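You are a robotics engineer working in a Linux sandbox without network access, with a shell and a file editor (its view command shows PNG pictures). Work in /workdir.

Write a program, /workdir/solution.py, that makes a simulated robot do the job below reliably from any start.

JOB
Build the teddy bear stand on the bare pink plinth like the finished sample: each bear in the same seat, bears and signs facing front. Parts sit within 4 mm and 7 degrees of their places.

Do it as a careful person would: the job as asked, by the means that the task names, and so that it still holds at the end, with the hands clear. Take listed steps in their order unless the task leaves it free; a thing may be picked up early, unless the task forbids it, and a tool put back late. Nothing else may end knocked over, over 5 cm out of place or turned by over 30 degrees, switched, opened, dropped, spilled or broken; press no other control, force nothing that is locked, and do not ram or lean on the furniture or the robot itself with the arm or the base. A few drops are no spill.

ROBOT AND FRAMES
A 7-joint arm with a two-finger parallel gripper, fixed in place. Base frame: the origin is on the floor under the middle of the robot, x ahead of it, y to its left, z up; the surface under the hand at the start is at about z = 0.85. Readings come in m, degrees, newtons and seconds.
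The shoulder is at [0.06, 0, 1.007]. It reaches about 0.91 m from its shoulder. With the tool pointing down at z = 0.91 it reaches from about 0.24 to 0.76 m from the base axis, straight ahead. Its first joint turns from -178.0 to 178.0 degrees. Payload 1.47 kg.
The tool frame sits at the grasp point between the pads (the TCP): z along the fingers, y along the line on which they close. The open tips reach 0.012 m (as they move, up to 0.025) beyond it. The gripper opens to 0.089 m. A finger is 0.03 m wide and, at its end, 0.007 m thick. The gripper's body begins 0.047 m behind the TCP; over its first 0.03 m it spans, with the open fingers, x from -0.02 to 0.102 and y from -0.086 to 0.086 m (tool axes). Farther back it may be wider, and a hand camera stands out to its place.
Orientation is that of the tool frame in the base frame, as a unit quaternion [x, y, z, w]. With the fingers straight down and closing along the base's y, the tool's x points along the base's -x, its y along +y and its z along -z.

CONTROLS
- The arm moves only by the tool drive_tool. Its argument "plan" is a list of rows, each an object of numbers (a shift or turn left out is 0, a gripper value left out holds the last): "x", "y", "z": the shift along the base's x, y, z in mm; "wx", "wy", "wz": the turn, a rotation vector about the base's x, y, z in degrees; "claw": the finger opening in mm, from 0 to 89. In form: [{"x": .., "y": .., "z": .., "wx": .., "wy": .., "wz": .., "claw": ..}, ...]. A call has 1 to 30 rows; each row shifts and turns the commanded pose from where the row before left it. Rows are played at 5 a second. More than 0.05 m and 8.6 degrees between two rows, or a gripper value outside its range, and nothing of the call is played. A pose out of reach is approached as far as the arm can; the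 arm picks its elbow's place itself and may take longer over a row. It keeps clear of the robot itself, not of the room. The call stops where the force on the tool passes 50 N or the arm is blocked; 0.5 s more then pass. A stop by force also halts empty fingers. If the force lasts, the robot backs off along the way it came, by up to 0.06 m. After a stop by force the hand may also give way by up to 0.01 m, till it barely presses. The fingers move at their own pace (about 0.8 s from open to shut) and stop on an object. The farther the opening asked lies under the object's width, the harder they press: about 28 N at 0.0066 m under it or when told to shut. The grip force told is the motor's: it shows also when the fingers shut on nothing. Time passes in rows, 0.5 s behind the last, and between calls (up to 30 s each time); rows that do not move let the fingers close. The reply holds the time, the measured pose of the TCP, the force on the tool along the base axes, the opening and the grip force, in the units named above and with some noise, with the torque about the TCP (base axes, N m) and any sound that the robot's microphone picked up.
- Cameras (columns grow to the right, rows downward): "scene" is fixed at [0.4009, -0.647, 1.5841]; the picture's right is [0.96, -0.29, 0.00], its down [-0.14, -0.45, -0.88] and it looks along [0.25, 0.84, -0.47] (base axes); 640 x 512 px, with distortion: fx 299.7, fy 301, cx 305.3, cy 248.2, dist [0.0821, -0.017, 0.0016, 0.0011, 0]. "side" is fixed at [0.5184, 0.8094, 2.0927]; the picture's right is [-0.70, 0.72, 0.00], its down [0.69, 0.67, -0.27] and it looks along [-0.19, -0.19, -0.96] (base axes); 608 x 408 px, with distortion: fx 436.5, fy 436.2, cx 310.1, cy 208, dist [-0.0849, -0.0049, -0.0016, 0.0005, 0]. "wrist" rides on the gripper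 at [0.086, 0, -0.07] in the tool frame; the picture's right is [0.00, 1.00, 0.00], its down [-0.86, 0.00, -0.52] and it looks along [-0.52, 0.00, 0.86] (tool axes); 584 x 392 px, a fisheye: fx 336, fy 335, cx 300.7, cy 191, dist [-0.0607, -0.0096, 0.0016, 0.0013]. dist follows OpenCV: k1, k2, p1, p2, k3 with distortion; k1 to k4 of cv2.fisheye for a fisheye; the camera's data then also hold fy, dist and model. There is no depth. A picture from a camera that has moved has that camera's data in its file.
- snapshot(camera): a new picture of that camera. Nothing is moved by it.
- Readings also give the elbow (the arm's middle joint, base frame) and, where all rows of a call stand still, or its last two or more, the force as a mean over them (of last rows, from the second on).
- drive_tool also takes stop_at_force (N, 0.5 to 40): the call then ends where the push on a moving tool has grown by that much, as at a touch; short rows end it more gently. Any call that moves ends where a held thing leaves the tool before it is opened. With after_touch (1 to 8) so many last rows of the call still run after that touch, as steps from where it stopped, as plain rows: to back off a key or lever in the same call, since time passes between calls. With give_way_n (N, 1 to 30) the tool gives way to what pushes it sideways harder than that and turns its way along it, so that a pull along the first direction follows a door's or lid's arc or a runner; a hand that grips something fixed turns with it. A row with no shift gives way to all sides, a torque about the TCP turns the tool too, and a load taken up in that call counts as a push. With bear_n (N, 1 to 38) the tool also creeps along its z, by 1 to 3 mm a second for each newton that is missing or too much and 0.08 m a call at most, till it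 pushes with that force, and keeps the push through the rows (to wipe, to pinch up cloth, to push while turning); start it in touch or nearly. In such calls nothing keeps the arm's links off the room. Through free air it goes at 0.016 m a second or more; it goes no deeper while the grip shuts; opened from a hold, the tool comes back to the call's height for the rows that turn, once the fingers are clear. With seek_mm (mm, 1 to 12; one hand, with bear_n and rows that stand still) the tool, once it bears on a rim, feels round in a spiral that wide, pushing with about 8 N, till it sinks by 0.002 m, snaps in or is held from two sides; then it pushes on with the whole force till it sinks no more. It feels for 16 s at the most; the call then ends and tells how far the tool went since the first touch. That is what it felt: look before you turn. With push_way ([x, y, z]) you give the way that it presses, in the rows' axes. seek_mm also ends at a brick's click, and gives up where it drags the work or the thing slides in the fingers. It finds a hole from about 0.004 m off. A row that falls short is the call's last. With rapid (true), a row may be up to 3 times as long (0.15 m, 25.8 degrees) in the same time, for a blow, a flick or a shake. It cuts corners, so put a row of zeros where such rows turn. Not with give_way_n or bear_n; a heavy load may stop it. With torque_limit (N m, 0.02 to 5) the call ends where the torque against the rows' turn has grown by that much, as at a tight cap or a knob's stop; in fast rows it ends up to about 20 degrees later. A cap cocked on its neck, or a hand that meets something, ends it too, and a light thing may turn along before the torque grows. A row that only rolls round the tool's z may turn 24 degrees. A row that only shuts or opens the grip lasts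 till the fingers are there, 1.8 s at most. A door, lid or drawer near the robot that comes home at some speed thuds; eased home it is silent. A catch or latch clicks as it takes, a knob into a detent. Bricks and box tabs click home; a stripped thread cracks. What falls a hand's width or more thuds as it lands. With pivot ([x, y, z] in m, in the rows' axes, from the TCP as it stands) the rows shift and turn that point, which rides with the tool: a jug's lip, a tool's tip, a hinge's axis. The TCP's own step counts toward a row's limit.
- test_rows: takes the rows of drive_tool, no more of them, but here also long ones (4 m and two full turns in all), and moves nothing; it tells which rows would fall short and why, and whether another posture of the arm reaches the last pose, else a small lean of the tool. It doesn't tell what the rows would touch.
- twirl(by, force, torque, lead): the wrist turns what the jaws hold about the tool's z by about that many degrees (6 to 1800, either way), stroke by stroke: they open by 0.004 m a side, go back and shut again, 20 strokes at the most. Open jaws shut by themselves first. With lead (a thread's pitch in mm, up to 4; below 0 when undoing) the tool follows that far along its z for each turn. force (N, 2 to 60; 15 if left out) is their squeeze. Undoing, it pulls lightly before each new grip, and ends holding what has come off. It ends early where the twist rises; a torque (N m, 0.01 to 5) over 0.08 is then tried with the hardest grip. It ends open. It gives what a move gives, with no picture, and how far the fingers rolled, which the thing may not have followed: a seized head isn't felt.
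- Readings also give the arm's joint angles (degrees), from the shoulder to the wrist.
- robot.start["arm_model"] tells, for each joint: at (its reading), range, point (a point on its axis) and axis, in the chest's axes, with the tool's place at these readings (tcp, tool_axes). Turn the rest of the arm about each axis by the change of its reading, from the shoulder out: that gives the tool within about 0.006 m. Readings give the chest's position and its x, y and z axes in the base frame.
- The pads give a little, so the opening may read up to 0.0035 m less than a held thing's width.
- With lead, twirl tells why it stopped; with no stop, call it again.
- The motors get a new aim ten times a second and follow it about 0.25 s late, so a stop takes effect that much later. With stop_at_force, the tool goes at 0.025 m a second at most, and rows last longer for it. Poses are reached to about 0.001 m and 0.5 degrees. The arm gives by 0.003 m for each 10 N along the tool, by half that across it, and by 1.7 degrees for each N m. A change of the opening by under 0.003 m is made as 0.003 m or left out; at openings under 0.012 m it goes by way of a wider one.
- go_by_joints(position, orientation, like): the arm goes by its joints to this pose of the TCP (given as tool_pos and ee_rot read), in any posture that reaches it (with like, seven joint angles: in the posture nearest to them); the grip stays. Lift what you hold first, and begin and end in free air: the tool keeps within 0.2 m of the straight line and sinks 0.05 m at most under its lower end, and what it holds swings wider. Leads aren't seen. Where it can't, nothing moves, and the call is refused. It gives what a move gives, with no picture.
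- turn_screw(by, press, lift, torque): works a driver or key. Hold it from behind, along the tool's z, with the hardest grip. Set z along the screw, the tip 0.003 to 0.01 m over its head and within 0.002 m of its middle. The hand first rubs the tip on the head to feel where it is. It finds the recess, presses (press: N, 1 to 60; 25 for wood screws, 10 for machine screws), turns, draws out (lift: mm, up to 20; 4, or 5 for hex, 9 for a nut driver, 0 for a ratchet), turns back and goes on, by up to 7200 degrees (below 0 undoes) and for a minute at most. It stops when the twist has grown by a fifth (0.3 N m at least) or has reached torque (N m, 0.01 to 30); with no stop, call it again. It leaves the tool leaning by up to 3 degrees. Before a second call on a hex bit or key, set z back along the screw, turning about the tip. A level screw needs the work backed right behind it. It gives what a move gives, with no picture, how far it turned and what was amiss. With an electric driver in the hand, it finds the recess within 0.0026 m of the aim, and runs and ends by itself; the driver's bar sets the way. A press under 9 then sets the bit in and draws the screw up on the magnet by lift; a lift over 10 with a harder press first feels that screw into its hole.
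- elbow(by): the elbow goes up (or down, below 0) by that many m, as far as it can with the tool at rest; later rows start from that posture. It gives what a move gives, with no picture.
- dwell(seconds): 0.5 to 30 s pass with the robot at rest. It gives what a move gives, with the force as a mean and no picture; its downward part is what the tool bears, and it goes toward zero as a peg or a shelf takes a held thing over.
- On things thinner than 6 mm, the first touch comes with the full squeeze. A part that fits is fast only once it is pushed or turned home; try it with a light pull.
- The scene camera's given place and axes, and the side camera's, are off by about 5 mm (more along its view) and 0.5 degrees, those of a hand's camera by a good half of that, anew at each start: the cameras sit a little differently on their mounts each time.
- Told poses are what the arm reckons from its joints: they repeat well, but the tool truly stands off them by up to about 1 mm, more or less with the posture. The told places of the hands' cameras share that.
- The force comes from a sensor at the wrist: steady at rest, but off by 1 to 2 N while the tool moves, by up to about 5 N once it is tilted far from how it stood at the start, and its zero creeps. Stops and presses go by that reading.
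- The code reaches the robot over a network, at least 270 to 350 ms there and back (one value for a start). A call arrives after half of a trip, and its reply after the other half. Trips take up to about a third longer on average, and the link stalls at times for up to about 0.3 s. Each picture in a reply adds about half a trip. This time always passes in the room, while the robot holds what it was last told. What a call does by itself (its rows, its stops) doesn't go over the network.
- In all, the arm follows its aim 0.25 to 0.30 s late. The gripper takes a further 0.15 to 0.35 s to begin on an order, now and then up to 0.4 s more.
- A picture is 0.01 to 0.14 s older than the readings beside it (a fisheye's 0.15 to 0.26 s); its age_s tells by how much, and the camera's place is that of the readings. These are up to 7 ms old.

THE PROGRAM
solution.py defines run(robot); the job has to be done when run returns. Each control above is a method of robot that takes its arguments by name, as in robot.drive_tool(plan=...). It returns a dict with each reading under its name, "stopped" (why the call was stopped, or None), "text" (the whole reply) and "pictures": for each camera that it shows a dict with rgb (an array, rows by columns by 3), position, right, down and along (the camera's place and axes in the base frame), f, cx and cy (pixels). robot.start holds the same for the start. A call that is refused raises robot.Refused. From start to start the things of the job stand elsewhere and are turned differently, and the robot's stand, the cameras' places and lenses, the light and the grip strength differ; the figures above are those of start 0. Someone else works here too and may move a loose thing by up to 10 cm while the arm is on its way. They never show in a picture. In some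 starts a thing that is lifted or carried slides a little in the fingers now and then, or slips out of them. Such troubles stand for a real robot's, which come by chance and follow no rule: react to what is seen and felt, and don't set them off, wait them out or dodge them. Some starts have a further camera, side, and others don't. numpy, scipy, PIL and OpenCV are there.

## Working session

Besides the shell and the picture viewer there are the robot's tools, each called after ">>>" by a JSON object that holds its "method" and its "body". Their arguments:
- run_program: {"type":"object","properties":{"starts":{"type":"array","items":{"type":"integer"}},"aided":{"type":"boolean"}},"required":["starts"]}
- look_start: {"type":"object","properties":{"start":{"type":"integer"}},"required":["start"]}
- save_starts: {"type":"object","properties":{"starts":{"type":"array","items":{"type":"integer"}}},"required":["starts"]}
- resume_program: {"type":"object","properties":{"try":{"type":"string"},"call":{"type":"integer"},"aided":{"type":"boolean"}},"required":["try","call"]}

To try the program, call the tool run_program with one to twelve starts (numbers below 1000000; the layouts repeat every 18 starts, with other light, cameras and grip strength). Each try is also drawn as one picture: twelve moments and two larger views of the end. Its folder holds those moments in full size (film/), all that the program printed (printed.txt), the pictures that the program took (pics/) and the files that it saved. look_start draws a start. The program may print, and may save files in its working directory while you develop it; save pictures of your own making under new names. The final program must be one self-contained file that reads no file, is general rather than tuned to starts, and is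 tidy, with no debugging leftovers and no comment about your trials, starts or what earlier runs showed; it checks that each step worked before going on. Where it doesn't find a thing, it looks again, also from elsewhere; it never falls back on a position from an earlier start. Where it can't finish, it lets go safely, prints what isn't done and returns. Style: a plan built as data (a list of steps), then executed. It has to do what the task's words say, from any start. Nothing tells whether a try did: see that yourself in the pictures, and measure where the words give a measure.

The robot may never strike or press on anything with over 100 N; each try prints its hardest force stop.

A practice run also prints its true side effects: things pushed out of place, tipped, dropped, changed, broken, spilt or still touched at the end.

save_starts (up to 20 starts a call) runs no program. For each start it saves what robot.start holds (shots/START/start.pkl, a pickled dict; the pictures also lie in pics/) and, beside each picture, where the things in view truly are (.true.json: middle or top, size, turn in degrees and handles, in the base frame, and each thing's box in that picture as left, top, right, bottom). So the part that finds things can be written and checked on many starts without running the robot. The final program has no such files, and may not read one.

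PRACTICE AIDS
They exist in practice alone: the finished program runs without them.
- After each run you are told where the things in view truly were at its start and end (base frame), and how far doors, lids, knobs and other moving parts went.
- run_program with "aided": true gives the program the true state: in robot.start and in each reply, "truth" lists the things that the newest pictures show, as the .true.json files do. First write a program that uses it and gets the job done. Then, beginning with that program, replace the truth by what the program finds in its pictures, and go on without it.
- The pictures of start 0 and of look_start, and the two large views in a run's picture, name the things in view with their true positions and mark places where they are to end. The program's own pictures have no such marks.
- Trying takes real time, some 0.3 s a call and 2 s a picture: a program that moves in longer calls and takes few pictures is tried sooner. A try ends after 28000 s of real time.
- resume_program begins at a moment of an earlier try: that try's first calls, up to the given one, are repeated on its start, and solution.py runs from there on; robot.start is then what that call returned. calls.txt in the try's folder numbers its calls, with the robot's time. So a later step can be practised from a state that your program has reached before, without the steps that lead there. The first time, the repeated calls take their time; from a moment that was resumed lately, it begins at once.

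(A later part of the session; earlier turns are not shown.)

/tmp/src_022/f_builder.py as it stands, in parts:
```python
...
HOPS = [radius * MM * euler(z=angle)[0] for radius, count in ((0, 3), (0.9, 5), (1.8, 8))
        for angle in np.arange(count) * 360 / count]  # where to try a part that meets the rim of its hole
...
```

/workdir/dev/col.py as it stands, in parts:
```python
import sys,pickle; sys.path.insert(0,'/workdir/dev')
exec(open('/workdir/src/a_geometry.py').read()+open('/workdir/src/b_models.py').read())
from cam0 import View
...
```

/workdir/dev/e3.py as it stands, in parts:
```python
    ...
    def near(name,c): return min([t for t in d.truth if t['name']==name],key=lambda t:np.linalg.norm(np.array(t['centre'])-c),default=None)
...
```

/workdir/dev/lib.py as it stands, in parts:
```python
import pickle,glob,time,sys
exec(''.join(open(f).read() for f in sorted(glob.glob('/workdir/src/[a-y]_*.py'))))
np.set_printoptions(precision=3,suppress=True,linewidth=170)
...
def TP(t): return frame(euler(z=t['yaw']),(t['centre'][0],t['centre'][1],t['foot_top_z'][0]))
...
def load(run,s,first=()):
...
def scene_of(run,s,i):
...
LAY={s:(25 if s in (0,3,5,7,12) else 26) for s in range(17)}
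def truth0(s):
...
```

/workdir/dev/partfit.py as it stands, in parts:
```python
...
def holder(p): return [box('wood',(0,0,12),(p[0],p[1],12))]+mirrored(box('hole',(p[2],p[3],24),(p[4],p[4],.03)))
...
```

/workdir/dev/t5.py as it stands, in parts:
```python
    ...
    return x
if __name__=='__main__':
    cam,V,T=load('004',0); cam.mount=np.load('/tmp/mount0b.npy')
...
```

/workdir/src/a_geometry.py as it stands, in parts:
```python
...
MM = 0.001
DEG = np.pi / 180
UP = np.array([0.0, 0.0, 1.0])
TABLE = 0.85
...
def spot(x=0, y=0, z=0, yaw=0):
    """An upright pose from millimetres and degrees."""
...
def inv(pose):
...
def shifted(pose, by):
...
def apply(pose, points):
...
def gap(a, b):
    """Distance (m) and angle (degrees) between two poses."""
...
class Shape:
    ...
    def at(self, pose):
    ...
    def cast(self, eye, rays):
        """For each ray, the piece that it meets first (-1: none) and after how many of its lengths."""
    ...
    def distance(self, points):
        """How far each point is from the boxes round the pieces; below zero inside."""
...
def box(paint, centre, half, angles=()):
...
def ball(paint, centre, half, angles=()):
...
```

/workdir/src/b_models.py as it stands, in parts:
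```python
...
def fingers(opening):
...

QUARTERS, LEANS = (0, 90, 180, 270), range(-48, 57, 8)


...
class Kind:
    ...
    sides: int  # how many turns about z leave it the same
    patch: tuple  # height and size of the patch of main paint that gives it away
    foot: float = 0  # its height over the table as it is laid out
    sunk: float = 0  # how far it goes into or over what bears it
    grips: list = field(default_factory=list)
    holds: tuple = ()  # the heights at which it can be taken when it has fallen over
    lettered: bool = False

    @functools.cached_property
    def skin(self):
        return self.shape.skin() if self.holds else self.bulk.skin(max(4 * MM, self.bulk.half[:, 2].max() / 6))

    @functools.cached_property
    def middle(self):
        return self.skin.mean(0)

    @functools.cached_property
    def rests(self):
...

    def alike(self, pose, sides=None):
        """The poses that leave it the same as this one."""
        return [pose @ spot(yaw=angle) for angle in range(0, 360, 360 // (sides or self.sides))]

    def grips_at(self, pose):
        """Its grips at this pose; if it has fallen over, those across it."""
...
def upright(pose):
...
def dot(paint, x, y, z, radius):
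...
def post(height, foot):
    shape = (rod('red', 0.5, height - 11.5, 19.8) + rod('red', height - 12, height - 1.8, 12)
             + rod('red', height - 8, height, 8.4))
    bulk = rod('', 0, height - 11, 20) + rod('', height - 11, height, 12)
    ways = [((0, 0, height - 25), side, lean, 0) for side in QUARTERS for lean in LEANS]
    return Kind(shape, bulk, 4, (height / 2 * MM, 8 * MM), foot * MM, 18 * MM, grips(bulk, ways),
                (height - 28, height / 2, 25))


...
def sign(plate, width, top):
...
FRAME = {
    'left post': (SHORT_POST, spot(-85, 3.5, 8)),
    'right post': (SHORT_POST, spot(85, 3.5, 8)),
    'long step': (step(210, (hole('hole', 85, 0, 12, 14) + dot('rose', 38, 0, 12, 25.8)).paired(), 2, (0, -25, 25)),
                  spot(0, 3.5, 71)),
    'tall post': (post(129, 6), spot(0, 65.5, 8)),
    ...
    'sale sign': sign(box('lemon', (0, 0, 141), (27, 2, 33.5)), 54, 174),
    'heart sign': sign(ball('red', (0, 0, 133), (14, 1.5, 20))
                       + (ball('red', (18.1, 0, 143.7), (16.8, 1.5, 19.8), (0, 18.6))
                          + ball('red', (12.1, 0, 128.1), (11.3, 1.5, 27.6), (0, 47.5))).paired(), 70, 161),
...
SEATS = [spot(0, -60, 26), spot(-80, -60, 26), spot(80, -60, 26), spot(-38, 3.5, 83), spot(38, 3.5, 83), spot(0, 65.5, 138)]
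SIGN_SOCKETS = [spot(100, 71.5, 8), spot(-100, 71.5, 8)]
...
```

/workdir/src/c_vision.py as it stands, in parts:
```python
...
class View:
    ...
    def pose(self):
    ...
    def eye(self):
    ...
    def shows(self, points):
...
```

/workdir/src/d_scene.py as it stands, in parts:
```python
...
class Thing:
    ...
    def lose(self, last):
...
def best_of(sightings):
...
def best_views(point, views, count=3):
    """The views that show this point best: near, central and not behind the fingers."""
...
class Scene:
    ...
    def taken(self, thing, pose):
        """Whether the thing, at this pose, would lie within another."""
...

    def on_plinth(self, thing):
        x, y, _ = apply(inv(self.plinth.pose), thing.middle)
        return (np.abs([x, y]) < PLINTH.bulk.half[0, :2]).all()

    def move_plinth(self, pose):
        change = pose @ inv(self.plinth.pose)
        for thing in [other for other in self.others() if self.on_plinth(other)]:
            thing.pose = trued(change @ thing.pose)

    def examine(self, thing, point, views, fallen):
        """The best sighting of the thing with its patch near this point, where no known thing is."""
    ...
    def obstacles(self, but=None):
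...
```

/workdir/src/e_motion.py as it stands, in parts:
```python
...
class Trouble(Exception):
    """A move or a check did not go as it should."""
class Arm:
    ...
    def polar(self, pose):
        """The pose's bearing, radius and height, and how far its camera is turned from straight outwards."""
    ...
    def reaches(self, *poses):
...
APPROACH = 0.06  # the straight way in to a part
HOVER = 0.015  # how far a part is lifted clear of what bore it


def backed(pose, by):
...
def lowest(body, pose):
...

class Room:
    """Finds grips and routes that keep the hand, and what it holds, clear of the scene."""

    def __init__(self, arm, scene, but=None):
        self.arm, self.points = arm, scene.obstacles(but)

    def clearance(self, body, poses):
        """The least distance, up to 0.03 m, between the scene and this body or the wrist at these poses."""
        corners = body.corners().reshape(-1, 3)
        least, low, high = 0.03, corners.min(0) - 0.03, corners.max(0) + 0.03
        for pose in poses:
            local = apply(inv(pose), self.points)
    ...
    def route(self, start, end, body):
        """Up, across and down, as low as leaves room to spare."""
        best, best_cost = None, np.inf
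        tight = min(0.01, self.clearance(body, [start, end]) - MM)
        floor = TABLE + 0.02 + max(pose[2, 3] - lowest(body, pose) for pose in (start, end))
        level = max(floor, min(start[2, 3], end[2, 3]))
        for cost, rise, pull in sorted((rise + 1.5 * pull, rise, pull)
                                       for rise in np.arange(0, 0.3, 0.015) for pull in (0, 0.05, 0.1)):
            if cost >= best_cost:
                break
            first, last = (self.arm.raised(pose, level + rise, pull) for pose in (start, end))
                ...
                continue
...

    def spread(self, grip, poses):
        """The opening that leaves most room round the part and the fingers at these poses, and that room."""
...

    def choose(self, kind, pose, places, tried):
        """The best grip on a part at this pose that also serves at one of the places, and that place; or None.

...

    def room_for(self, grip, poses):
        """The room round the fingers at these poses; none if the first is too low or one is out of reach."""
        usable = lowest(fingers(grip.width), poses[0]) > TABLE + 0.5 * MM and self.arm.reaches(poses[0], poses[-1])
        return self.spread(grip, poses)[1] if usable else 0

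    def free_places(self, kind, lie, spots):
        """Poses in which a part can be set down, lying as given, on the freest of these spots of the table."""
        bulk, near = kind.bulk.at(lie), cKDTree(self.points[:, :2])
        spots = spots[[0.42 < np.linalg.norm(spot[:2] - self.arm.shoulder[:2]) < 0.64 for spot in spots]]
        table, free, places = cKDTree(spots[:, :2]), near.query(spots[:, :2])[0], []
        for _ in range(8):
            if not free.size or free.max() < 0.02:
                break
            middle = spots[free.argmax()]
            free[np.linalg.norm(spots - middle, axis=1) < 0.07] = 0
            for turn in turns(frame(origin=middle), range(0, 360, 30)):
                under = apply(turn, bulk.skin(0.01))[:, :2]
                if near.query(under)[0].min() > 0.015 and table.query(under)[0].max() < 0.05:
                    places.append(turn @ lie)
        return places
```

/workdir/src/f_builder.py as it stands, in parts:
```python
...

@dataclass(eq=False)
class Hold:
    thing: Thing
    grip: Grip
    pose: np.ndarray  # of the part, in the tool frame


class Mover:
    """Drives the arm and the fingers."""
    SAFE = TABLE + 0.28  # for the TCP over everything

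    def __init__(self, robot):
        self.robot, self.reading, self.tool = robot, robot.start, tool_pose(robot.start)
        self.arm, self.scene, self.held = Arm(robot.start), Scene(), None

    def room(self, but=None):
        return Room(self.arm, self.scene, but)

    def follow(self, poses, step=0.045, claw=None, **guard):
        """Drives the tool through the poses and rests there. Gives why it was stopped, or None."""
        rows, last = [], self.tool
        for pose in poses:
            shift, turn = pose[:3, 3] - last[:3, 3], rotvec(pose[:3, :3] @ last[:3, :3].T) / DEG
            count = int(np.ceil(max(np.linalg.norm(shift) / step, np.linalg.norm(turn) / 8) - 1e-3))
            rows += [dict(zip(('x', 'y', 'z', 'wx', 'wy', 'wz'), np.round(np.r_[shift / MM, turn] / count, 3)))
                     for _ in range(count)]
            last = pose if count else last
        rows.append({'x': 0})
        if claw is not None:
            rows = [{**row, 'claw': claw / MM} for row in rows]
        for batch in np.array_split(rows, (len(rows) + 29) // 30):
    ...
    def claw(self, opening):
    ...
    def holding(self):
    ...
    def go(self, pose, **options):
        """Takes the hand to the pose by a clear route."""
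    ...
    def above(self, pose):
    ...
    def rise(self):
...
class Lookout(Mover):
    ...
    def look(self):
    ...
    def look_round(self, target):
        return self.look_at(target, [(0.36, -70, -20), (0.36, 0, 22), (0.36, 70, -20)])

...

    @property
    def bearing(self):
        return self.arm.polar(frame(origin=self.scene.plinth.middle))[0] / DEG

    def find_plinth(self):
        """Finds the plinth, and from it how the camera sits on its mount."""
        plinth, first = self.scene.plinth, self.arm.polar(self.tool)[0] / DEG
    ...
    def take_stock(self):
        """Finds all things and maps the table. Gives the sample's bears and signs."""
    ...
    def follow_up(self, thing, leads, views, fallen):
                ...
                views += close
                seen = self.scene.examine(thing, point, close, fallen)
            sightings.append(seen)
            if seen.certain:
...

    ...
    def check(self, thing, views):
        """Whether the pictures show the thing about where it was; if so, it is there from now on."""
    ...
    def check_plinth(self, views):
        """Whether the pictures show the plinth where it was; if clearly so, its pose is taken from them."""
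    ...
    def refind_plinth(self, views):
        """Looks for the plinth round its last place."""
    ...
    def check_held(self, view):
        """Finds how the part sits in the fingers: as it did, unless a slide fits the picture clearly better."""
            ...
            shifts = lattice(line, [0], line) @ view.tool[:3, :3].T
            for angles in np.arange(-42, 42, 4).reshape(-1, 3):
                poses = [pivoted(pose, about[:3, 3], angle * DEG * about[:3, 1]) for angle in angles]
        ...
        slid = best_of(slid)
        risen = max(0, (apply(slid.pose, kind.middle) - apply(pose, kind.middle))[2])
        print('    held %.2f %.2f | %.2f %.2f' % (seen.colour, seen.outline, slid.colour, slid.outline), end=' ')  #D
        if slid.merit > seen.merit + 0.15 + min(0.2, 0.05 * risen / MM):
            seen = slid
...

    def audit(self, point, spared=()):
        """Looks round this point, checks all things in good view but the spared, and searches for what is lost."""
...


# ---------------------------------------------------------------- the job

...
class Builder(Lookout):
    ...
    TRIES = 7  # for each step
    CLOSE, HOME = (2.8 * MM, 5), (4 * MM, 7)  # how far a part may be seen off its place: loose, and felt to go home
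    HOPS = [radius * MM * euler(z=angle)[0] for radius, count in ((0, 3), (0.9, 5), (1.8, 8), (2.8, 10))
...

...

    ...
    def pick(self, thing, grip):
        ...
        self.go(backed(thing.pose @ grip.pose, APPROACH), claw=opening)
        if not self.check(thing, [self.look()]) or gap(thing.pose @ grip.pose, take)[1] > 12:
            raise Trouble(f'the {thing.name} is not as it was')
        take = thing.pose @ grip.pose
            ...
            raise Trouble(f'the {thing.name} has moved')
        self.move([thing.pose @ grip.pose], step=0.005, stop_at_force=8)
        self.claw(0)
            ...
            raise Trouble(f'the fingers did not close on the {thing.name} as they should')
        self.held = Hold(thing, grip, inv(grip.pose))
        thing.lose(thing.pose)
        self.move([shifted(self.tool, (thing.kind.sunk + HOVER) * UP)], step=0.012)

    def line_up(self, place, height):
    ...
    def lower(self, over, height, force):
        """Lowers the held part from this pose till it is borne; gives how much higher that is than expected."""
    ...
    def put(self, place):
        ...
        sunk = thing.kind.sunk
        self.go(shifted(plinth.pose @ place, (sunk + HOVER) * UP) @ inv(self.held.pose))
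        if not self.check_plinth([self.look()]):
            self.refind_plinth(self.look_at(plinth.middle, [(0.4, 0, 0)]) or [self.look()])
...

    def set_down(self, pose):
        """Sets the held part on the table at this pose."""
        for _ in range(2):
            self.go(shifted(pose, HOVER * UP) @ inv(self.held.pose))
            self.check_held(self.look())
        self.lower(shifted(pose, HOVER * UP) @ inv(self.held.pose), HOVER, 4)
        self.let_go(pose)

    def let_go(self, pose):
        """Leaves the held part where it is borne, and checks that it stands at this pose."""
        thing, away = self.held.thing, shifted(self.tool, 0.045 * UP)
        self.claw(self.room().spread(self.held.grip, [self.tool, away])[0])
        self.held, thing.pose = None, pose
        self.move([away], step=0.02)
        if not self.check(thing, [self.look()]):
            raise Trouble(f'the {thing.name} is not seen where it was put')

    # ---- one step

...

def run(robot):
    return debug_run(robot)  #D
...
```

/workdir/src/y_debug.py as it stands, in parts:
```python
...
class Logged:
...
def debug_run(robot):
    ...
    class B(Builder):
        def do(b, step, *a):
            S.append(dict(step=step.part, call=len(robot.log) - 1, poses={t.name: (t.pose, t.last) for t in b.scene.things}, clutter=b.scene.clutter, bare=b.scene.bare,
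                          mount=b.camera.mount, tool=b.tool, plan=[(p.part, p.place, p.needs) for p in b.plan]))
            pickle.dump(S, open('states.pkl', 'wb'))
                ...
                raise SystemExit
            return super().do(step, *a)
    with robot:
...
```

View /tmp/m.png

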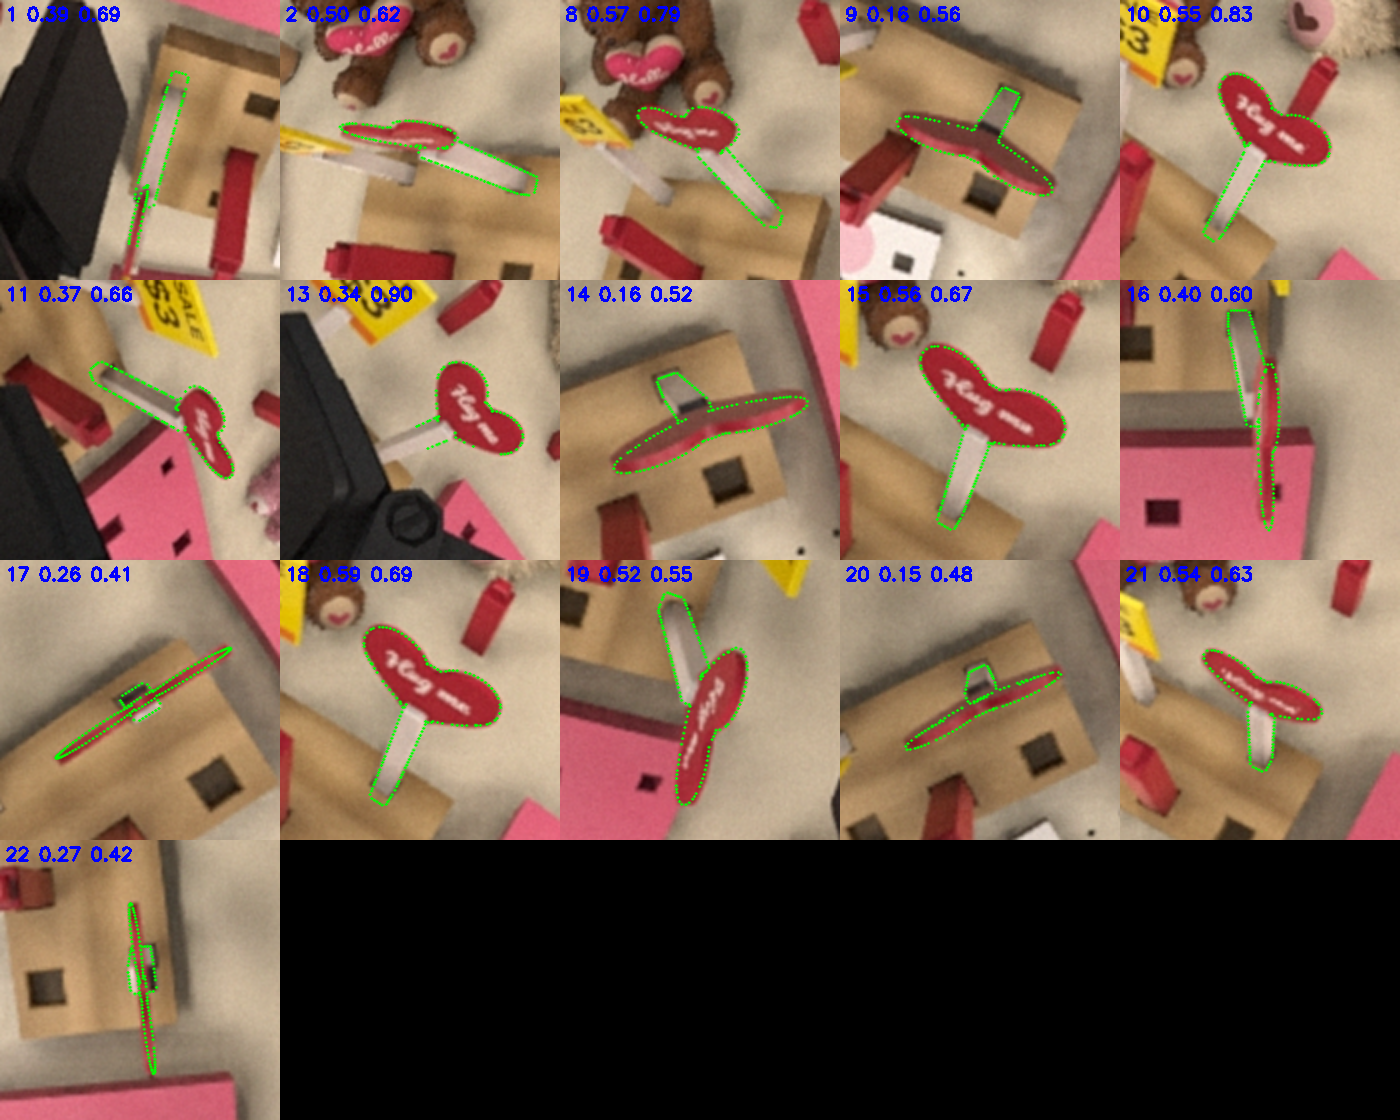

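```bash
cd /workdir && cat > /tmp/a.py <<'E'
exec(open('/workdir/dev/lib.py').read())
L=pickle.load(open('/workdir/runs/025_start8/log.pkl','rb'))
for i in range(468,486):
    n,k,r=L[i]
    if n=='snapshot': print(i,n,[ (t['centre'],t['tilt']) for t in r['truth'] if t['name'] in('tall post','long step')]); continue
    print(i,n,len(k.get('plan',[])),np.sum([[p.get(a,0) for a in 'xyz'] for p in k.get('plan',[{}])],0),r['tool_pos'],r['ft_force'],r['stopped'],r['joint angles'])
for s,i in ((0,176),(7,145)):
    L=pickle.load(open(f'/workdir/runs/025_start{s}/log.pkl','rb'))
    for j in (i-2,i-1,i): print(L[j][2]['clock'],L[j][2]['tool_pos'],L[j][2]['opening'],len(L[j][1]['plan']))
    print(np.cumsum([[p.get(a,0) for a in 'xyz'] for p in L[i][1]['plan']],0)[:10].T)
E
python /tmp/a.py
```

```text
468 drive_tool 2 [ 0.117 -0.018  0.137] [0.2279, 0.5139, 0.9696] [0.3, -0.7, 0.6] None [69.5, 7.9, 3.8, 109.0, -4.6, 55.7, 25.5]
469 drive_tool 1 [0 0 0] [0.228, 0.5137, 0.9697] [0.2, -0.8, 0.5] None [69.4, 7.9, 3.8, 109.0, -4.6, 55.7, 25.5]
470 drive_tool 4 [ 0.  0. 33.] [0.228, 0.5137, 1.003] [0.3, -0.8, 0.3] None [69.2, 6.6, 4.2, 105.1, -4.3, 60.9, 25.1]
471 drive_tool 17 [ 227.782 -122.192    1.458] [0.4542, 0.3939, 1.0051] [-3.0, 3.3, 1.2] None [52.2, 9.3, -8.1, 101.6, 2.5, 60.9, -4.3]
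472 snapshot [([0.455, 0.396, 0.956], 1), ([0.523, 0.306, 0.916], 19)]
473 drive_tool 7 [  0.     0.   124.96] [0.456, 0.3914, 1.1296] [0.5, -0.5, 0.6] None [57.0, 10.6, -14.5, 79.8, 3.1, 81.9, -4.6]
474 go_by_joints 0 [0 0 0] [0.3773, 0.3116, 1.1621] [0.4, -1.3, 1.4] None [43.4, -26.0, 0.9, 119.8, 0.3, 59.4, -0.2]
475 drive_tool 1 [0 0 0] [0.3773, 0.3117, 1.1626] [0.4, -1.4, 1.4] None [43.5, -26.0, 0.8, 119.7, 0.3, 59.5, -0.2]
476 snapshot [([0.39, 0.324, 1.116], 18), ([0.517, 0.312, 0.882], 0)]
477 drive_tool 12 [ 181.37    -2.519 -157.69 ] [0.5587, 0.3088, 1.005] [-0.1, -0.6, 0.4] None [36.7, 15.3, -6.4, 93.6, 4.2, 63.2, -16.1]
478 snapshot [([0.56, 0.311, 0.955], 0), ([0.517, 0.312, 0.882], 0)]
479 drive_tool 4 [ -0.196  -0.291 -11.99 ] [0.5594, 0.3087, 1.0015] [-0.4, -0.8, 11.5] None [36.5, 15.2, -6.3, 94.4, 4.2, 62.0, -16.2]
480 drive_tool 4 [ 0.  0. 33.] [0.5583, 0.3085, 1.0257] [0.1, -1.0, 0.6] None [36.3, 14.9, -6.2, 90.8, 3.9, 66.5, -15.9]
481 drive_tool 23 [  0.      0.    -91.839] [0.5587, 0.3087, 1.0017] [0.1, -1.0, 1.2] stopped in row 8: the force on the tool changed by as much as was asked; the commanded pose now lies on the row's line, as far along as the tool got [36.2, 15.3, -5.9, 94.1, 4.0, 62.6, -16.1]
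482 drive_tool 1 [0 0 0] [0.5586, 0.3087, 1.0017] [0.1, -0.8, 0.9] None [36.2, 15.3, -5.9, 94.1, 4.0, 62.7, -16.1]
483 drive_tool 4 [ 0.  0. 30.] [0.5581, 0.3084, 1.0318] [0.0, -0.7, 0.9] None [36.0, 14.7, -5.7, 90.0, 3.8, 67.3, -15.8]
484 drive_tool 5 [ 0.   0.  98.3] [0.5584, 0.308, 1.1305] [0.1, -0.8, 0.8] None [34.9, 17.4, -5.2, 70.1, 3.7, 84.6, -15.2]
485 drive_tool 1 [0 0 0] [0.5583, 0.308, 1.1306] [0.1, -0.9, 0.9] None [34.9, 17.4, -5.2, 70.1, 3.7, 84.6, -15.2]
303.2 [0.6292, 0.183, 0.919] 0.0432 1
304.7 [0.629, 0.183, 0.9339] 0.0432 3
308.4 [0.5968, 0.2338, 1.0443] 0.014 16
[[  0.      0.      0.      0.      0.    -14.635 -30.294 -46.919 -64.451 -82.828]
 [ -0.      0.      0.      0.      0.     24.386  47.808  70.224  91.595 111.887]
 [ 22.014  44.028  66.042  88.056 110.07  110.07  110.07  110.07  110.07  110.07 ]]
251.6 [0.6273, 0.0835, 0.9187] 0.0432 1
253.0 [0.6276, 0.0835, 0.9338] 0.0432 3
256.2 [0.5885, 0.1633, 1.0291] 0.0041 25
[[  0.      0.      0.      0.    -10.336 -21.727 -34.125 -47.479 -61.738 -76.848]
 [ -0.      0.      0.      0.     24.645  48.525  71.595  93.813 115.141 135.544]
 [ 23.766  47.532  71.298  95.064  95.064  95.064  95.064  95.064  95.064  95.064]]
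```

```bash
cd /workdir && cp -r src /tmp/src_025 && python - <<'E'
def sub(f,a,b):
    s=open(f).read(); assert s.count(a)==1,(f,a,s.count(a)); open(f,'w').write(s.replace(a,b))
def cut(f,a,b,new):
    s=open(f).read(); i=s.index(a); j=s.index(b,i) if b else len(s); open(f,'w').write(s[:i]+new+s[j:])
M,S,E,F='src/b_models.py','src/d_scene.py','src/e_motion.py','src/f_builder.py'
sub(M,"""    ways = [((0, 0, height - 25), side, lean, 0) for side in QUARTERS for lean in LEANS]
""","""    ways = [((0, 0, height - down), side, lean, cost)
            for down, cost in ((25, 0), (13, 0.6)) for side in QUARTERS for lean in LEANS]
""")
sub(M,"""sign(ball('red', (0, 0, 133), (14, 1.5, 20))
""","""sign(ball('red', (0, 0, 133), (14, 1.5, 20)) + box('red', (0, 0, 146), (33.5, 2, 6))
                       + box('red', (0, 0, 133), (15, 2, 15), (0, 45))
""")
# scene
sub(S,"""    def on_plinth(self, thing):
        x, y, _ = apply(inv(self.plinth.pose), thing.middle)
""","""    def exposed(self, thing, view):
        \"\"\"The share of the thing that neither the fingers nor known things hide in this view.\"\"\"
        points, hiding = apply(thing.pose, thing.kind.skin[::5]), self.hiding(thing, thing.pose)
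        return np.mean(view.shows(points) & (hiding is None or hiding.cast(view.eye, points - view.eye)[1] > 0.99))

    def on_plinth(self, point):
        x, y, _ = apply(inv(self.plinth.pose), point)
""")
sub(S,"if self.on_plinth(other)]","if self.on_plinth(other.middle)]")
# room
sub(E,'''class Room:
''','''@dataclass(eq=False)
class Move:
    thing: Thing
    grip: Grip
    place: np.ndarray
    room: float  # the least round the hand, where it takes the thing and where it leaves it


class Room:
''')
sub(E,"""        self.arm, self.points = arm, scene.obstacles(but)
""","""        self.arm, self.points, self.bare = arm, scene.obstacles(but), scene.bare
        lost = len(scene.others(but)) < len(scene.things) - (but is not None)
        self.headroom = 0.15 if lost else 0.09  # over the table, for loose things that are not where they were seen
""")
sub(E,"""        floor = TABLE + 0.02 + max(pose[2, 3] - lowest(body, pose) for pose in (start, end))
""","""        floor = TABLE + (self.headroom if np.linalg.norm((end - start)[:2, 3]) > 0.02 else 0)
        floor += max(pose[2, 3] - lowest(body, pose) for pose in (start, end))
""")
cut(E,"    def choose(","    def free_places(",'''    def room_for(self, grip, poses):
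        """The room round the fingers at these poses; none if the first is too low or one is out of reach."""
        usable = poses[0][2, 2] < self.LEVEL and lowest(fingers(grip.width), poses[0]) > TABLE + 0.5 * MM
        return self.spread(grip, poses)[1] if usable and self.arm.reaches(poses[0], poses[-1]) else 0

    def room_to_take(self, kind, grip, pose):
        take = pose @ grip.pose
        return self.room_for(grip, [take, backed(take, 0.025), shifted(take, kind.lift), backed(take, APPROACH)])

    def room_to_put(self, kind, grip, pose):
        return self.room_for(grip, [pose @ grip.pose, shifted(pose @ grip.pose, kind.lift)])

    def onward(self, kind, places, goals):
        """Those of the places from which one grip takes the part on to one of the goals."""
        serving = [grip for pose in places[:1] for grip in kind.grips_at(pose)
                   if any(self.room_to_put(kind, grip, goal) > 3 * MM for goal in goals)]
        return [pose for pose in places if any(self.room_to_take(kind, grip, pose) > 6 * MM for grip in serving)]

    def choose(self, thing, places, tried):
        """The best move of the thing to one of the places, or None. Tool poses like those tried come later."""
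        options, kind = [], thing.kind
        for grip, place in itertools.product(kind.grips_at(thing.pose), places):
            take, put = thing.pose @ grip.pose, place @ grip.pose
            if max(take[2, 2], put[2, 2]) < self.LEVEL:
                rolls = np.array([self.arm.polar(take)[3], self.arm.polar(put)[3]]) / np.pi
                leans = (np.arcsin([take[2, 0], put[2, 0]]) / DEG - 8) / 45
                cost = grip.cost + 0.5 * (leans @ leans + rolls @ rolls) + 0.3 * np.ptp(rolls)
                cost += sum(1.5 * np.exp(-np.square(np.divide(gap(take, old), (0.03, 25))).sum()) for old in tried)
                options.append((cost + 2 * gap(thing.pose, place)[0], grip, place))
        best, best_cost = None, np.inf
        at_take = functools.cache(lambda grip: self.room_to_take(kind, grip, thing.pose))
        for cost, grip, place in sorted(options, key=lambda option: option[0]):
            if cost >= best_cost:
                break
            if at_take(grip) > MM:
                rooms = np.array([at_take(grip), self.room_to_put(kind, grip, place)])
                cost += (((0.012 - rooms) / 0.009) ** 2).sum() * 2
                if rooms.min() > MM and cost < best_cost:
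                    best, best_cost = Move(thing, grip, place, rooms.min()), cost
                    note = rooms  #D
        if best:  #D
            print('    grip', thing.name, round(best_cost, 2), note.round(4), 'lean', [round(np.arcsin((p @ best.grip.pose)[2, 0]) / DEG) for p in (thing.pose, best.place)], 'w', round(best.grip.width, 4), 'roll', [round(self.arm.polar(p @ best.grip.pose)[3] / DEG) for p in (thing.pose, best.place)], best.place[:3, 3].round(3), upright(best.place))  #D
        return best

''')
sub(E,'''    """Finds grips and routes that keep the hand, and what it holds, clear of the scene."""
''','''    """Finds grips and routes that keep the hand, and what it holds, clear of the scene."""
    LEVEL = -np.cos(66 * DEG)  # how far the fingers may lean, as the upward part of their direction
''')
sub(E,'''    def free_places(self, kind, lie, spots):
        """Poses in which a part can be set down, lying as given, on the freest of these spots of the table."""
''','''    def free_places(self, kind, lie):
        """Poses in which a part can be set down, lying as given, on the freest spots of the table."""
''')
sub(E,"""        spots = spots[[0.42 < np.linalg.norm(spot[:2] - self.arm.shoulder[:2]) < 0.64 for spot in spots]]
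        table, free, places = cKDTree(spots[:, :2]), near.query(spots[:, :2])[0], []
""","""        spots = self.bare[np.abs(np.linalg.norm((self.bare - self.arm.shoulder)[:, :2], axis=1) - 0.55) < 0.14]
        table, free, places = cKDTree(self.bare[:, :2]), near.query(spots[:, :2])[0], []
""")
sub(E,"""HOVER = 0.015  # how far a part is lifted clear of what bore it
""","")
sub(M,"""QUARTERS, LEANS = (0, 90, 180, 270), range(-48, 57, 8)
""","""QUARTERS, LEANS = (0, 90, 180, 270), range(-48, 65, 8)
HOVER = 0.015  # how far a part is lifted clear of what bore it
""")
sub(M,"""    @functools.cached_property
    def skin(self):""","""    @property
    def lift(self):
        return (self.sunk + HOVER) * UP

    @functools.cached_property
    def skin(self):""")
# builder
sub(F,"""    pose: np.ndarray  # of the part, in the tool frame
""","""    pose: np.ndarray  # of the part, in the tool frame
    origin: np.ndarray  # where the part was taken from
""")
sub(F,"return Room(self.arm, self.scene, but)","return Room(self.arm, self.scene, self.held.thing if self.held else but)")
sub(F,"[(0.36, -70, -20), (0.36, 0, 22), (0.36, 70, -20)]","[(0.36, -70, -28), (0.36, 0, 32), (0.36, 70, -28)]")
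sub(F,"""                seen = self.scene.examine(thing, point, close, fallen)
""","""                again = self.scene.examine(thing, point, close, fallen)
                seen = best_of([seen, again]) if again.outline > 0.3 and gap(seen.pose, again.pose)[0] < 0.01 else again
""")
sub(F,"""        risen = max(0, (apply(slid.pose, kind.middle) - apply(pose, kind.middle))[2])
""","""        risen = max(0, (apply(slid.pose, kind.middle) - apply(pose, kind.middle))[2])
        doubt = 0.12 + min(0.2, 0.05 * risen / MM) + 0.008 * gap(slid.pose, pose)[1]
""")
sub(F,"if slid.merit > seen.merit + 0.15 + min(0.2, 0.05 * risen / MM):","if slid.likely and slid.merit > seen.merit + doubt:")
sub(F,"np.arange(-42, 42, 4).reshape(-1, 3)","np.arange(-28, 29, 4).reshape(-1, 3)")
cut(F,"    def audit(","# ---------------------------------------------------------------- the job",'''    def missed(self, thing, views):
        """Whether the pictures have a good view of the thing's place and do not show it there."""
        seeing = [view for view in best_views(thing.middle, views) if self.scene.exposed(thing, view) > 0.4]
        return len(seeing) > 1 and not self.check(thing, seeing)

    def audit(self, point, spared):
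        """Looks round this point, checks all parts near it but the spared, and searches for what is lost."""
        views = self.look_round(point)
        if views and np.linalg.norm(self.scene.plinth.middle - point) < 0.2 and not self.check_plinth(views):
            self.refind_plinth(views)
        parts = [part for name, part in self.scene.parts.items() if name not in spared]
        lost = [part for part in parts if part.pose is None]
        missed = [part for part in parts
                  if part not in lost and np.linalg.norm(part.middle - point) < 0.2 and self.missed(part, views)]
        for part in missed:
            part.lose(part.pose)
        for part in lost + missed:
            if part in missed:
                part.pose = part.last
                if not self.missed(part, views):
                    continue
                part.lose(part.last)
            self.search(part, views if np.linalg.norm(part.middle - point) < 0.12 else [])


''')
cut(F,"@dataclass\nclass Step","    CLOSE, HOME",'''@dataclass
class Step:
    part: str
    place: np.ndarray  # on the plinth
    needs: tuple = ()  # the parts that bear it
    after: tuple = ()  # the parts that it would be in the way of


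def make_plan(seated, posted):
    """The steps from the ground up, given the sample's bears seat by seat and its signs socket by socket."""
    def frame_step(name, **order):
        return Step(name, FRAME[name][1], **order)
    return [
        frame_step('left post'),
        frame_step('right post'),
        frame_step('long step', needs=('left post', 'right post')),
        *(Step(bear, seat, after=('long step',)) for bear, seat in zip(seated[:3], SEATS[:3])),
        *(Step(bear, seat, needs=('long step',)) for bear, seat in zip(seated[3:5], SEATS[3:5])),
        frame_step('tall post', after=('long step', *seated[3:5])),
        frame_step('square step', needs=('tall post',), after=('long step', *seated[3:5])),
        *(Step(sign, socket) for sign, socket in zip(posted, SIGN_SOCKETS)),
        Step(seated[5], SEATS[5], needs=('square step',)),
    ]


class Builder(Lookout):
    """Works through the plan."""
    TRIES = 10  # for each step
    ROOMY = 6 * MM  # a step with less room round the hand than this lets others go first
''')
cut(F,"        self.check(thing, [self.look()])\n        if gap(thing.pose @ grip.pose, take)[0] > 4","        self.move([thing.pose @ grip.pose]","""        if not self.check(thing, [self.look()]) or np.greater(gap(thing.pose @ grip.pose, take), (4 * MM, 8)).any():
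            raise Trouble(f'the {thing.name} has moved')
""")
sub(F,"""        self.held = Hold(thing, grip, inv(grip.pose))
        thing.lose(thing.pose)
        self.move([shifted(self.tool, (thing.kind.sunk + HOVER) * UP)], step=0.012)
""","""        self.held = Hold(thing, grip, inv(grip.pose), thing.pose)
        thing.lose(thing.pose)
        self.move([shifted(self.tool, thing.kind.lift)], step=0.012)
""")
sub(F,"""        self.go(shifted(plinth.pose @ place, (sunk + HOVER) * UP) @ inv(self.held.pose))
        if not""","""        self.go(shifted(plinth.pose @ place, thing.kind.lift) @ inv(self.held.pose))
        if not""")
sub(F,"""            self.go(shifted(plinth.pose @ place, (sunk + HOVER) * UP) @ inv(self.held.pose))
""","""            self.go(shifted(plinth.pose @ place, thing.kind.lift) @ inv(self.held.pose))
""")
cut(F,"    def set_down(","    def let_go(",'''    def set_down(self, pose):
        """Sets the held part at this pose on the table or in the holder."""
        lift = self.held.thing.kind.lift
        for _ in range(2):
            self.go(shifted(pose, lift) @ inv(self.held.pose))
            self.check_held(self.look())
        over = shifted(pose, lift) @ inv(self.held.pose)
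        for aside in self.HOPS[:8]:
            self.move([over], step=0.012)
            if self.lower(shifted(over, aside), lift[2], 4) < 8 * MM:
                self.let_go(pose)
                return
        raise Trouble(f'something is under the {self.held.thing.name}')

''')
cut(F,"    # ---- one step","def run(robot)",'''    def do(self, move):
        self.taken[move.thing.name].append(move.thing.pose @ move.grip.pose)
        self.pick(move.thing, move.grip)
        self.leave(move.place)

    def leave(self, pose):
        if self.scene.on_plinth(pose[:3, 3]) and upright(pose):
            self.put(inv(self.scene.plinth.pose) @ pose)
        else:
            self.set_down(pose)

    def parking(self):
        """A place for the held part: where it came from, else the nearest that is free."""
        room, kind, part = self.room(), self.held.thing.kind, self.tool @ self.held.pose
        places = [place for lie in [np.eye(4), kind.rest_like(part)] for place in room.free_places(kind, lie)]
        places.sort(key=lambda place: np.dot(gap(place, part), [500, 1]))
        for place in [self.held.origin] * (not self.scene.on_plinth(self.held.origin[:3, 3])) + places:
            if room.room_for(self.held.grip, [place @ inv(self.held.pose)]) > MM:
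                return place
        raise Trouble('there is no free place')

    def free_hand(self):
        """Sets down whatever the fingers still hold, and takes the hand up."""
        if self.holding():
            with contextlib.suppress(Trouble):
                self.move([shifted(self.tool, self.held.thing.kind.lift)], step=0.012)
                self.set_down(self.parking())
        if self.holding():
            self.follow([shifted(self.tool, (TABLE - self.tool[2, 3]) * UP)], step=0.004, stop_at_force=4)
            self.claw(min(self.reading['opening'] + 0.012, 0.089))
        if self.held:
            self.held.thing.lose(self.tool @ self.held.pose)
            self.held = None
        self.follow([shifted(self.tool, 0.03 * UP)], step=0.012)
        self.rise()
        self.claw(0.089)

    # ---- what comes next

    def in_place(self, step):
        thing = self.scene.parts[step.part]
        limits, places = self.HOME if thing.kind.sunk else self.CLOSE, thing.kind.alike(self.scene.plinth.pose @ step.place)
        return thing.pose is not None and any(np.less(gap(thing.pose, place), limits).all() for place in places)

    def bearers(self):
        """The parts that are known to be in place because they bear others that are."""
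        names = set()
        for step in reversed(self.plan):
            if step.part in names or self.in_place(step):
                names.update(step.needs)
        return names

    def open_steps(self):
        return [step for step in self.plan if step.part not in self.bearers() and not self.in_place(step)]

    def given_up(self):
        return {name for name, count in self.tries.items() if count >= self.TRIES}

    def ready(self, step):
        """Whether what bears the part is in place, and nothing else lies where it is to go."""
        waiting = {other.part for other in self.open_steps()}
        place = self.scene.parts[step.part].kind.bulk.at(self.scene.plinth.pose @ step.place)
        others = [self.scene.parts[name] for name in waiting - {step.part}]
        return waiting.isdisjoint(step.needs) and all(
            place.distance(apply(other.pose, other.kind.skin)).min() > 0 for other in others if other.pose is not None)

    def due(self, patient):
        """The steps that may come next: of parts that lie astray on the plinth, then in the plan's order."""
        steps = {step.part: step for step in self.open_steps() if step.part not in self.given_up()}
        astray = [part.name for part in self.scene.others() if part.name in steps and self.scene.on_plinth(part.middle)]
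        free = [name for name, step in steps.items() if self.ready(step) and not (patient and steps.keys() & step.after)]
        return [steps[name] for name in dict.fromkeys(astray + free)]

    def stations(self, step, room):
        """Where the part may go next, the best first: its place, upright somewhere else, somewhere as it lies."""
        thing, place = self.scene.parts[step.part], self.scene.plinth.pose @ step.place
        kind, ready = thing.kind, self.ready(step)
        if ready and (upright(thing.pose) or kind.lettered):
            yield kind.alike(place)
        standing = kind.alike(place, 4) * ready if kind.lettered else room.free_places(kind, np.eye(4))
        yield room.onward(kind, standing, kind.alike(place)) if ready and upright(thing.pose) else standing
        if kind.holds and not upright(thing.pose):
            yield room.onward(kind, room.free_places(kind, kind.rest_like(thing.pose)), standing)

    def move_for(self, step):
        """The move that takes this step's part to its place or nearer to that; or None."""
        thing = self.scene.parts[step.part]
        if thing.pose is None:
            self.tries[step.part] += 3
            self.search(thing, [])
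        room = self.room(but=thing)
        if thing.pose is None or not any(room.room_to_take(thing.kind, grip, thing.pose) > MM
                                         for grip in thing.kind.grips_at(thing.pose)):
            print('    no grip', thing.name)  #D
            return None
        moves = (room.choose(thing, places, self.taken[step.part]) for places in self.stations(step, room))
        return next(filter(None, moves), None)

    def next_move(self):
        """The first due move with room to spare, else the roomiest; out of the plan's order only if there is none."""
        for patient in (True, False):
            cramped = []
            for move in filter(None, map(self.move_for, self.due(patient))):
                if move.room > self.ROOMY:
                    return move
                cramped.append(move)
            if cramped:
                return max(cramped, key=lambda move: move.room)
        return None

    # ---- the whole

    def work(self):
        """Makes the moves that can be made; after any trouble it looks at how things stand."""
        while move := self.next_move():
            print(move.thing.name, self.reading['clock'])  #D
            self.tries[move.thing.name] += 1
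            try:
                self.do(move)
            except (Trouble, self.robot.Refused) as trouble:
                print(f'{move.thing.name}: {trouble}')
                self.free_hand()
                self.audit(move.thing.middle, self.bearers() | self.given_up())

    def run(self):
        try:
            self.plan = make_plan(*self.take_stock())
            for _ in range(4):
                self.work()
                print('final look', self.reading['clock'])  #D
                for step in self.due(patient=False):
                    self.audit(self.scene.parts[step.part].middle, self.bearers() | self.given_up())
                self.audit(self.scene.plinth.middle + 0.06 * UP, self.bearers() | self.given_up())
                if not self.due(patient=False):
                    break
        except (Trouble, self.robot.Refused) as trouble:
            print(f'Stopped: {trouble}')
            self.free_hand()
        missing = [step.part for step in self.open_steps()] if self.plan else list(self.scene.parts)
        print(f'Not in place: {", ".join(missing)}.' if missing else 'The stand is built.')


''')
sub(M,'''    def alike(self, pose, sides=None):''','''    def rest_like(self, pose):
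        """The one of its rests that is nearest to how it is tilted at this pose."""
        return max(self.rests, key=lambda rest: max(rest[2, :3] @ alike[2, :3] for alike in self.alike(pose)))

    def alike(self, pose, sides=None):''')
s=open('src/y_debug.py').read().replace("def do(b, step, *a):","def next_move(b):").replace("step=step.part","step=None").replace("super().do(step, *a)","super().next_move()").replace("(p.part, p.place, p.needs)","(p.part, p.place, p.needs, p.after)")
open('src/y_debug.py','w').write(s)
E
cat > dev/dry.py <<'E'
# kinematic dry run of the plan on the surveyed layouts
exec(open('/workdir/dev/lib.py').read())
import io
class Dry(Builder):
    def __init__(b,run,s,i=0):
        b.scene,b.arm,x=scene_of(run,s,i); b.held=None; b.tool=x['tool']; b.reading={'opening':.089,'clock':0}; b.notes=[]
        names=[p[0] for p in x['plan']]; b.plan=make_plan([n for n in names if 'bear' in n],[n for n in names if 'sign' in n]); b.tries=collections.Counter(); b.taken=collections.defaultdict(list)
        for t in b.scene.things:
            if t.pose is None and t.name=='heart sign': t.pose=TP([u for u in truth0(s) if u['name']==t.name][0])
    def search(b,*a): pass
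    def move(b,poses,**k): b.tool=poses[-1]; b.top=max(p[2,3] for p in poses)
    def play(b):
        while (m:=b.next_move()):
            th,g=m.thing,m.grip; b.tries[th.name]+=1; b.taken[th.name].append(th.pose@g.pose); note=th.name.replace(' bear','').replace(' ','_')
            try:
                take=th.pose@g.pose; b.reading['opening']=.089; b.tool=b.above(backed(take,APPROACH))
                if not b.arm.reaches(b.tool): raise Trouble('high')
                b.reading['opening']=g.width+.016; b.go(backed(take,APPROACH)); b.held=Hold(th,g,inv(g.pose),th.pose); old=th.pose; th.pose=None; b.reading['opening']=g.width
                b.tool=shifted(take,th.kind.lift); b.go(shifted(m.place,th.kind.lift)@g.pose); th.pose=m.place; b.held=None
                b.reading['opening']=g.width+.016; b.tool=shifted(m.place@g.pose,.045*UP); b.go(b.above(b.tool))
            except Trouble as e:
                note+=f'!{e}'
                if b.held: th.pose=old; b.held=None
            if m.room<.008: note+=f'({m.room*1000:.0f})'
            if not b.scene.on_plinth(m.place[:3,3]): note+='>T' if upright(m.place) else '>L'
            b.notes.append(note)
        return ' '.join(b.notes)+' | OPEN '+str([s.part for s in b.open_steps()])
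if __name__=='__main__' and sys.argv[0].endswith('dry.py'):
    for s in map(int,sys.argv[1:]):
        b=Dry(LAY[s],s); t=time.time()
        with contextlib.redirect_stdout(io.StringIO()): r=b.play()
        print(s,r,round(time.time()-t),'s',flush=True)
E
(python dev/dry.py 0 1 2 3 4 5 6 7 8 > /tmp/r1.txt 2>&1 &) ; python dev/dry.py 9 10 11 12 13 14 15 16; sleep 20; cat /tmp/r1.txt
```

```text
9 left_post right_post long_step yellow red purple pink white tall_post square_step sale_sign heart_sign brown | OPEN [] 9 s
10 left_post sale_sign right_post long_step yellow red purple(7) pink white tall_post square_step(8) heart_sign brown | OPEN [] 17 s
11 left_post right_post long_step yellow red purple pink white tall_post square_step sale_sign heart_sign brown | OPEN [] 11 s
12 left_post sale_sign heart_sign right_post(6) long_step yellow red purple pink white tall_post square_step brown | OPEN [] 23 s
13 left_post right_post long_step yellow red purple pink white tall_post square_step sale_sign heart_sign brown | OPEN [] 11 s
14 left_post right_post sale_sign heart_sign long_step(4) yellow red pink white tall_post square_step brown purple(4) | OPEN [] 42 s
15 left_post sale_sign heart_sign right_post(7) long_step(7) yellow red purple pink white tall_post square_step brown | OPEN [] 20 s
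16 right_post sale_sign heart_sign left_post(5) long_step yellow red purple pink white tall_post square_step(8) brown | OPEN [] 23 s
0 left_post right_post long_step yellow red purple pink white tall_post square_step sale_sign heart_sign brown | OPEN [] 9 s
1 left_post right_post long_step yellow red purple pink white tall_post square_step sale_sign heart_sign brown | OPEN [] 8 s
2 left_post right_post long_step(7) yellow red pink white tall_post square_step sale_sign heart_sign brown purple(3) | OPEN [] 50 s
3 left_post sale_sign heart_sign right_post long_step yellow red purple pink white tall_post square_step brown | OPEN [] 24 s
4 left_post right_post long_step yellow red pink white tall_post square_step sale_sign heart_sign brown purple(3) | OPEN [] 28 s
5 right_post sale_sign left_post long_step yellow red purple pink white tall_post square_step(8) heart_sign brown | OPEN [] 18 s
6 left_post sale_sign heart_sign right_post(7) long_step(4) yellow red purple pink white tall_post square_step brown | OPEN [] 21 s
7 left_post right_post long_step yellow red purple pink white tall_post square_step sale_sign sale_sign heart_sign brown | OPEN [] 11 s
```

```bash
cd /workdir && cat > dev/ed.py <<'E'
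def sub(f,a,b):
    s=open(f).read(); assert s.count(a)==1,(f,a,s.count(a)); open(f,'w').write(s.replace(a,b))
def cut(f,a,b,new):
    s=open(f).read(); i=s.index(a); j=s.index(b,i) if b else len(s); open(f,'w').write(s[:i]+new+s[j:])
G,M,V,S,E,F,Y=['/workdir/src/'+n+'.py' for n in 'a_geometry b_models c_vision d_scene e_motion f_builder y_debug'.split()]
E
python - <<'E'
exec(open('dev/ed.py').read())
sub(E,"""    place: np.ndarray
    room: float  # the least round the hand, where it takes the thing and where it leaves it
""","""    place: np.ndarray
""")
cut(E,"    def onward(","        options, kind = [], thing.kind",'''    def onward(self, kind, places, goals, least):
        """Those of the places from which one grip takes the part on to one of the goals, with this much room."""
        serving = [grip for pose in places[:1] for grip in kind.grips_at(pose)
                   if any(self.room_to_put(kind, grip, goal) > least + MM for goal in goals)]
        return [pose for pose in places if any(self.room_to_take(kind, grip, pose) > least + MM for grip in serving)]

    def choose(self, thing, places, least, tried):
        """The best move to one of the places with this much room, or None. Tool poses like those tried come later."""
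''')
sub(E,"if at_take(grip) > MM:","if at_take(grip) > least:")
sub(E,"""if rooms.min() > MM and cost < best_cost:
                    best, best_cost = Move(thing, grip, place, rooms.min()), cost
""","""if rooms.min() > least and cost < best_cost:
                    best, best_cost = Move(thing, grip, place), cost
                    best.room = rooms.min()  #D
""")
sub(F,"""    ROOMY = 6 * MM  # a step with less room round the hand than this lets others go first
""","")
sub(F,"def stations(self, step, room):","def stations(self, step, room, least):")
sub(F,"room.onward(kind, standing, kind.alike(place))","room.onward(kind, standing, kind.alike(place), least)")
sub(F,"kind.rest_like(thing.pose)), standing)","kind.rest_like(thing.pose)), standing, least)")
cut(F,"    def move_for(","    # ---- the whole",'''    def move_for(self, step, least):
        """A move with this much room round the hand that takes the part to its place or nearer to that; or None."""
        thing = self.scene.parts[step.part]
        if thing.pose is None:
            self.tries[step.part] += 3
            self.search(thing, [])
        room = self.room(but=thing)
        grips = [] if thing.pose is None else thing.kind.grips_at(thing.pose)
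        if any(room.room_to_take(thing.kind, grip, thing.pose) > least for grip in grips):
            for places in self.stations(step, room, least):
                if move := room.choose(thing, places, least, self.taken[step.part]):
                    return move
        print('    no grip', thing.name, least)  #D
        return None

    def next_move(self):
        """The first due move with room to spare; failing that with less room, or out of the plan's order."""
        for patient, least in ((True, 6 * MM), (True, 3 * MM), (False, 3 * MM), (False, 0.5 * MM)):
            for step in self.due(patient):
                if move := self.move_for(step, least):
                    return move
        return None

''')
E
(python dev/dry.py 2 4 6 8 > /tmp/r1.txt 2>&1 &) ; python dev/dry.py 14 16 12; sleep 15; cat /tmp/r1.txt
cat > /tmp/a.py <<'E'
sys_=__import__('sys'); sys_.argv=['x']
exec(open('/workdir/dev/dry.py').read())
for run,s,i in ((25,0,5),(25,7,4)):
    b=Dry(run,s,i); t=time.time(); o=io.StringIO()
    with contextlib.redirect_stdout(o): r=b.play()
    print(s,r,round(time.time()-t),'s'); print('\n'.join([l for l in o.getvalue().split('\n') if 'grip' in l][:5]))
E
python /tmp/a.py
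```

```text
14 left_post right_post sale_sign heart_sign long_step(4) yellow red purple>T purple pink white tall_post square_step brown | OPEN [] 40 s
16 right_post sale_sign left_post(6) long_step yellow red purple pink white tall_post square_step(8) heart_sign brown | OPEN [] 22 s
12 left_post sale_sign heart_sign right_post(6) long_step yellow red purple pink white tall_post square_step brown | OPEN [] 21 s
2 left_post right_post long_step(7) yellow red purple>T purple pink white tall_post square_step sale_sign heart_sign brown | OPEN [] 27 s
4 left_post right_post long_step yellow red purple>T purple pink white tall_post square_step sale_sign heart_sign brown | OPEN [] 22 s
6 left_post sale_sign heart_sign right_post(7) long_step(4) yellow red purple pink white tall_post square_step brown | OPEN [] 24 s
8 left_post right_post long_step yellow red purple pink white tall_post square_step sale_sign heart_sign brown | OPEN [] 10 s
0 red>L red>T red purple pink white tall_post square_step sale_sign heart_sign brown | OPEN [] 28 s
    grip red bear 1.24 [0.012 0.012] lean [16, 18] w 0.0538 roll [48, -108] [0.68  0.235 0.88 ] False
    grip red bear 2.02 [0.012 0.012] lean [56, -48] w 0.0502 roll [74, -23] [0.48 0.18 0.85] True
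    grip red bear 0.85 [0.012 0.012] lean [8, 8] w 0.0423 roll [-23, -33] [0.188 0.456 0.876] True
    grip purple bear 0.52 [0.012 0.012] lean [8, 8] w 0.0423 roll [26, -14] [0.293 0.335 0.876] True
    grip pink bear 0.88 [0.012 0.012] lean [8, 8] w 0.0423 roll [37, -25] [0.263 0.466 0.933] True
7 red purple pink yellow>T yellow white tall_post square_step sale_sign sale_sign heart_sign brown | OPEN [] 16 s
    no grip yellow bear 0.006
    grip red bear 1.41 [0.012 0.012] lean [8, 8] w 0.0423 roll [24, -99] [0.402 0.432 0.876] True
    no grip yellow bear 0.006
    grip purple bear 0.91 [0.012 0.012] lean [8, 8] w 0.0423 roll [-13, -102] [0.284 0.324 0.876] True
    no grip yellow bear 0.006
```

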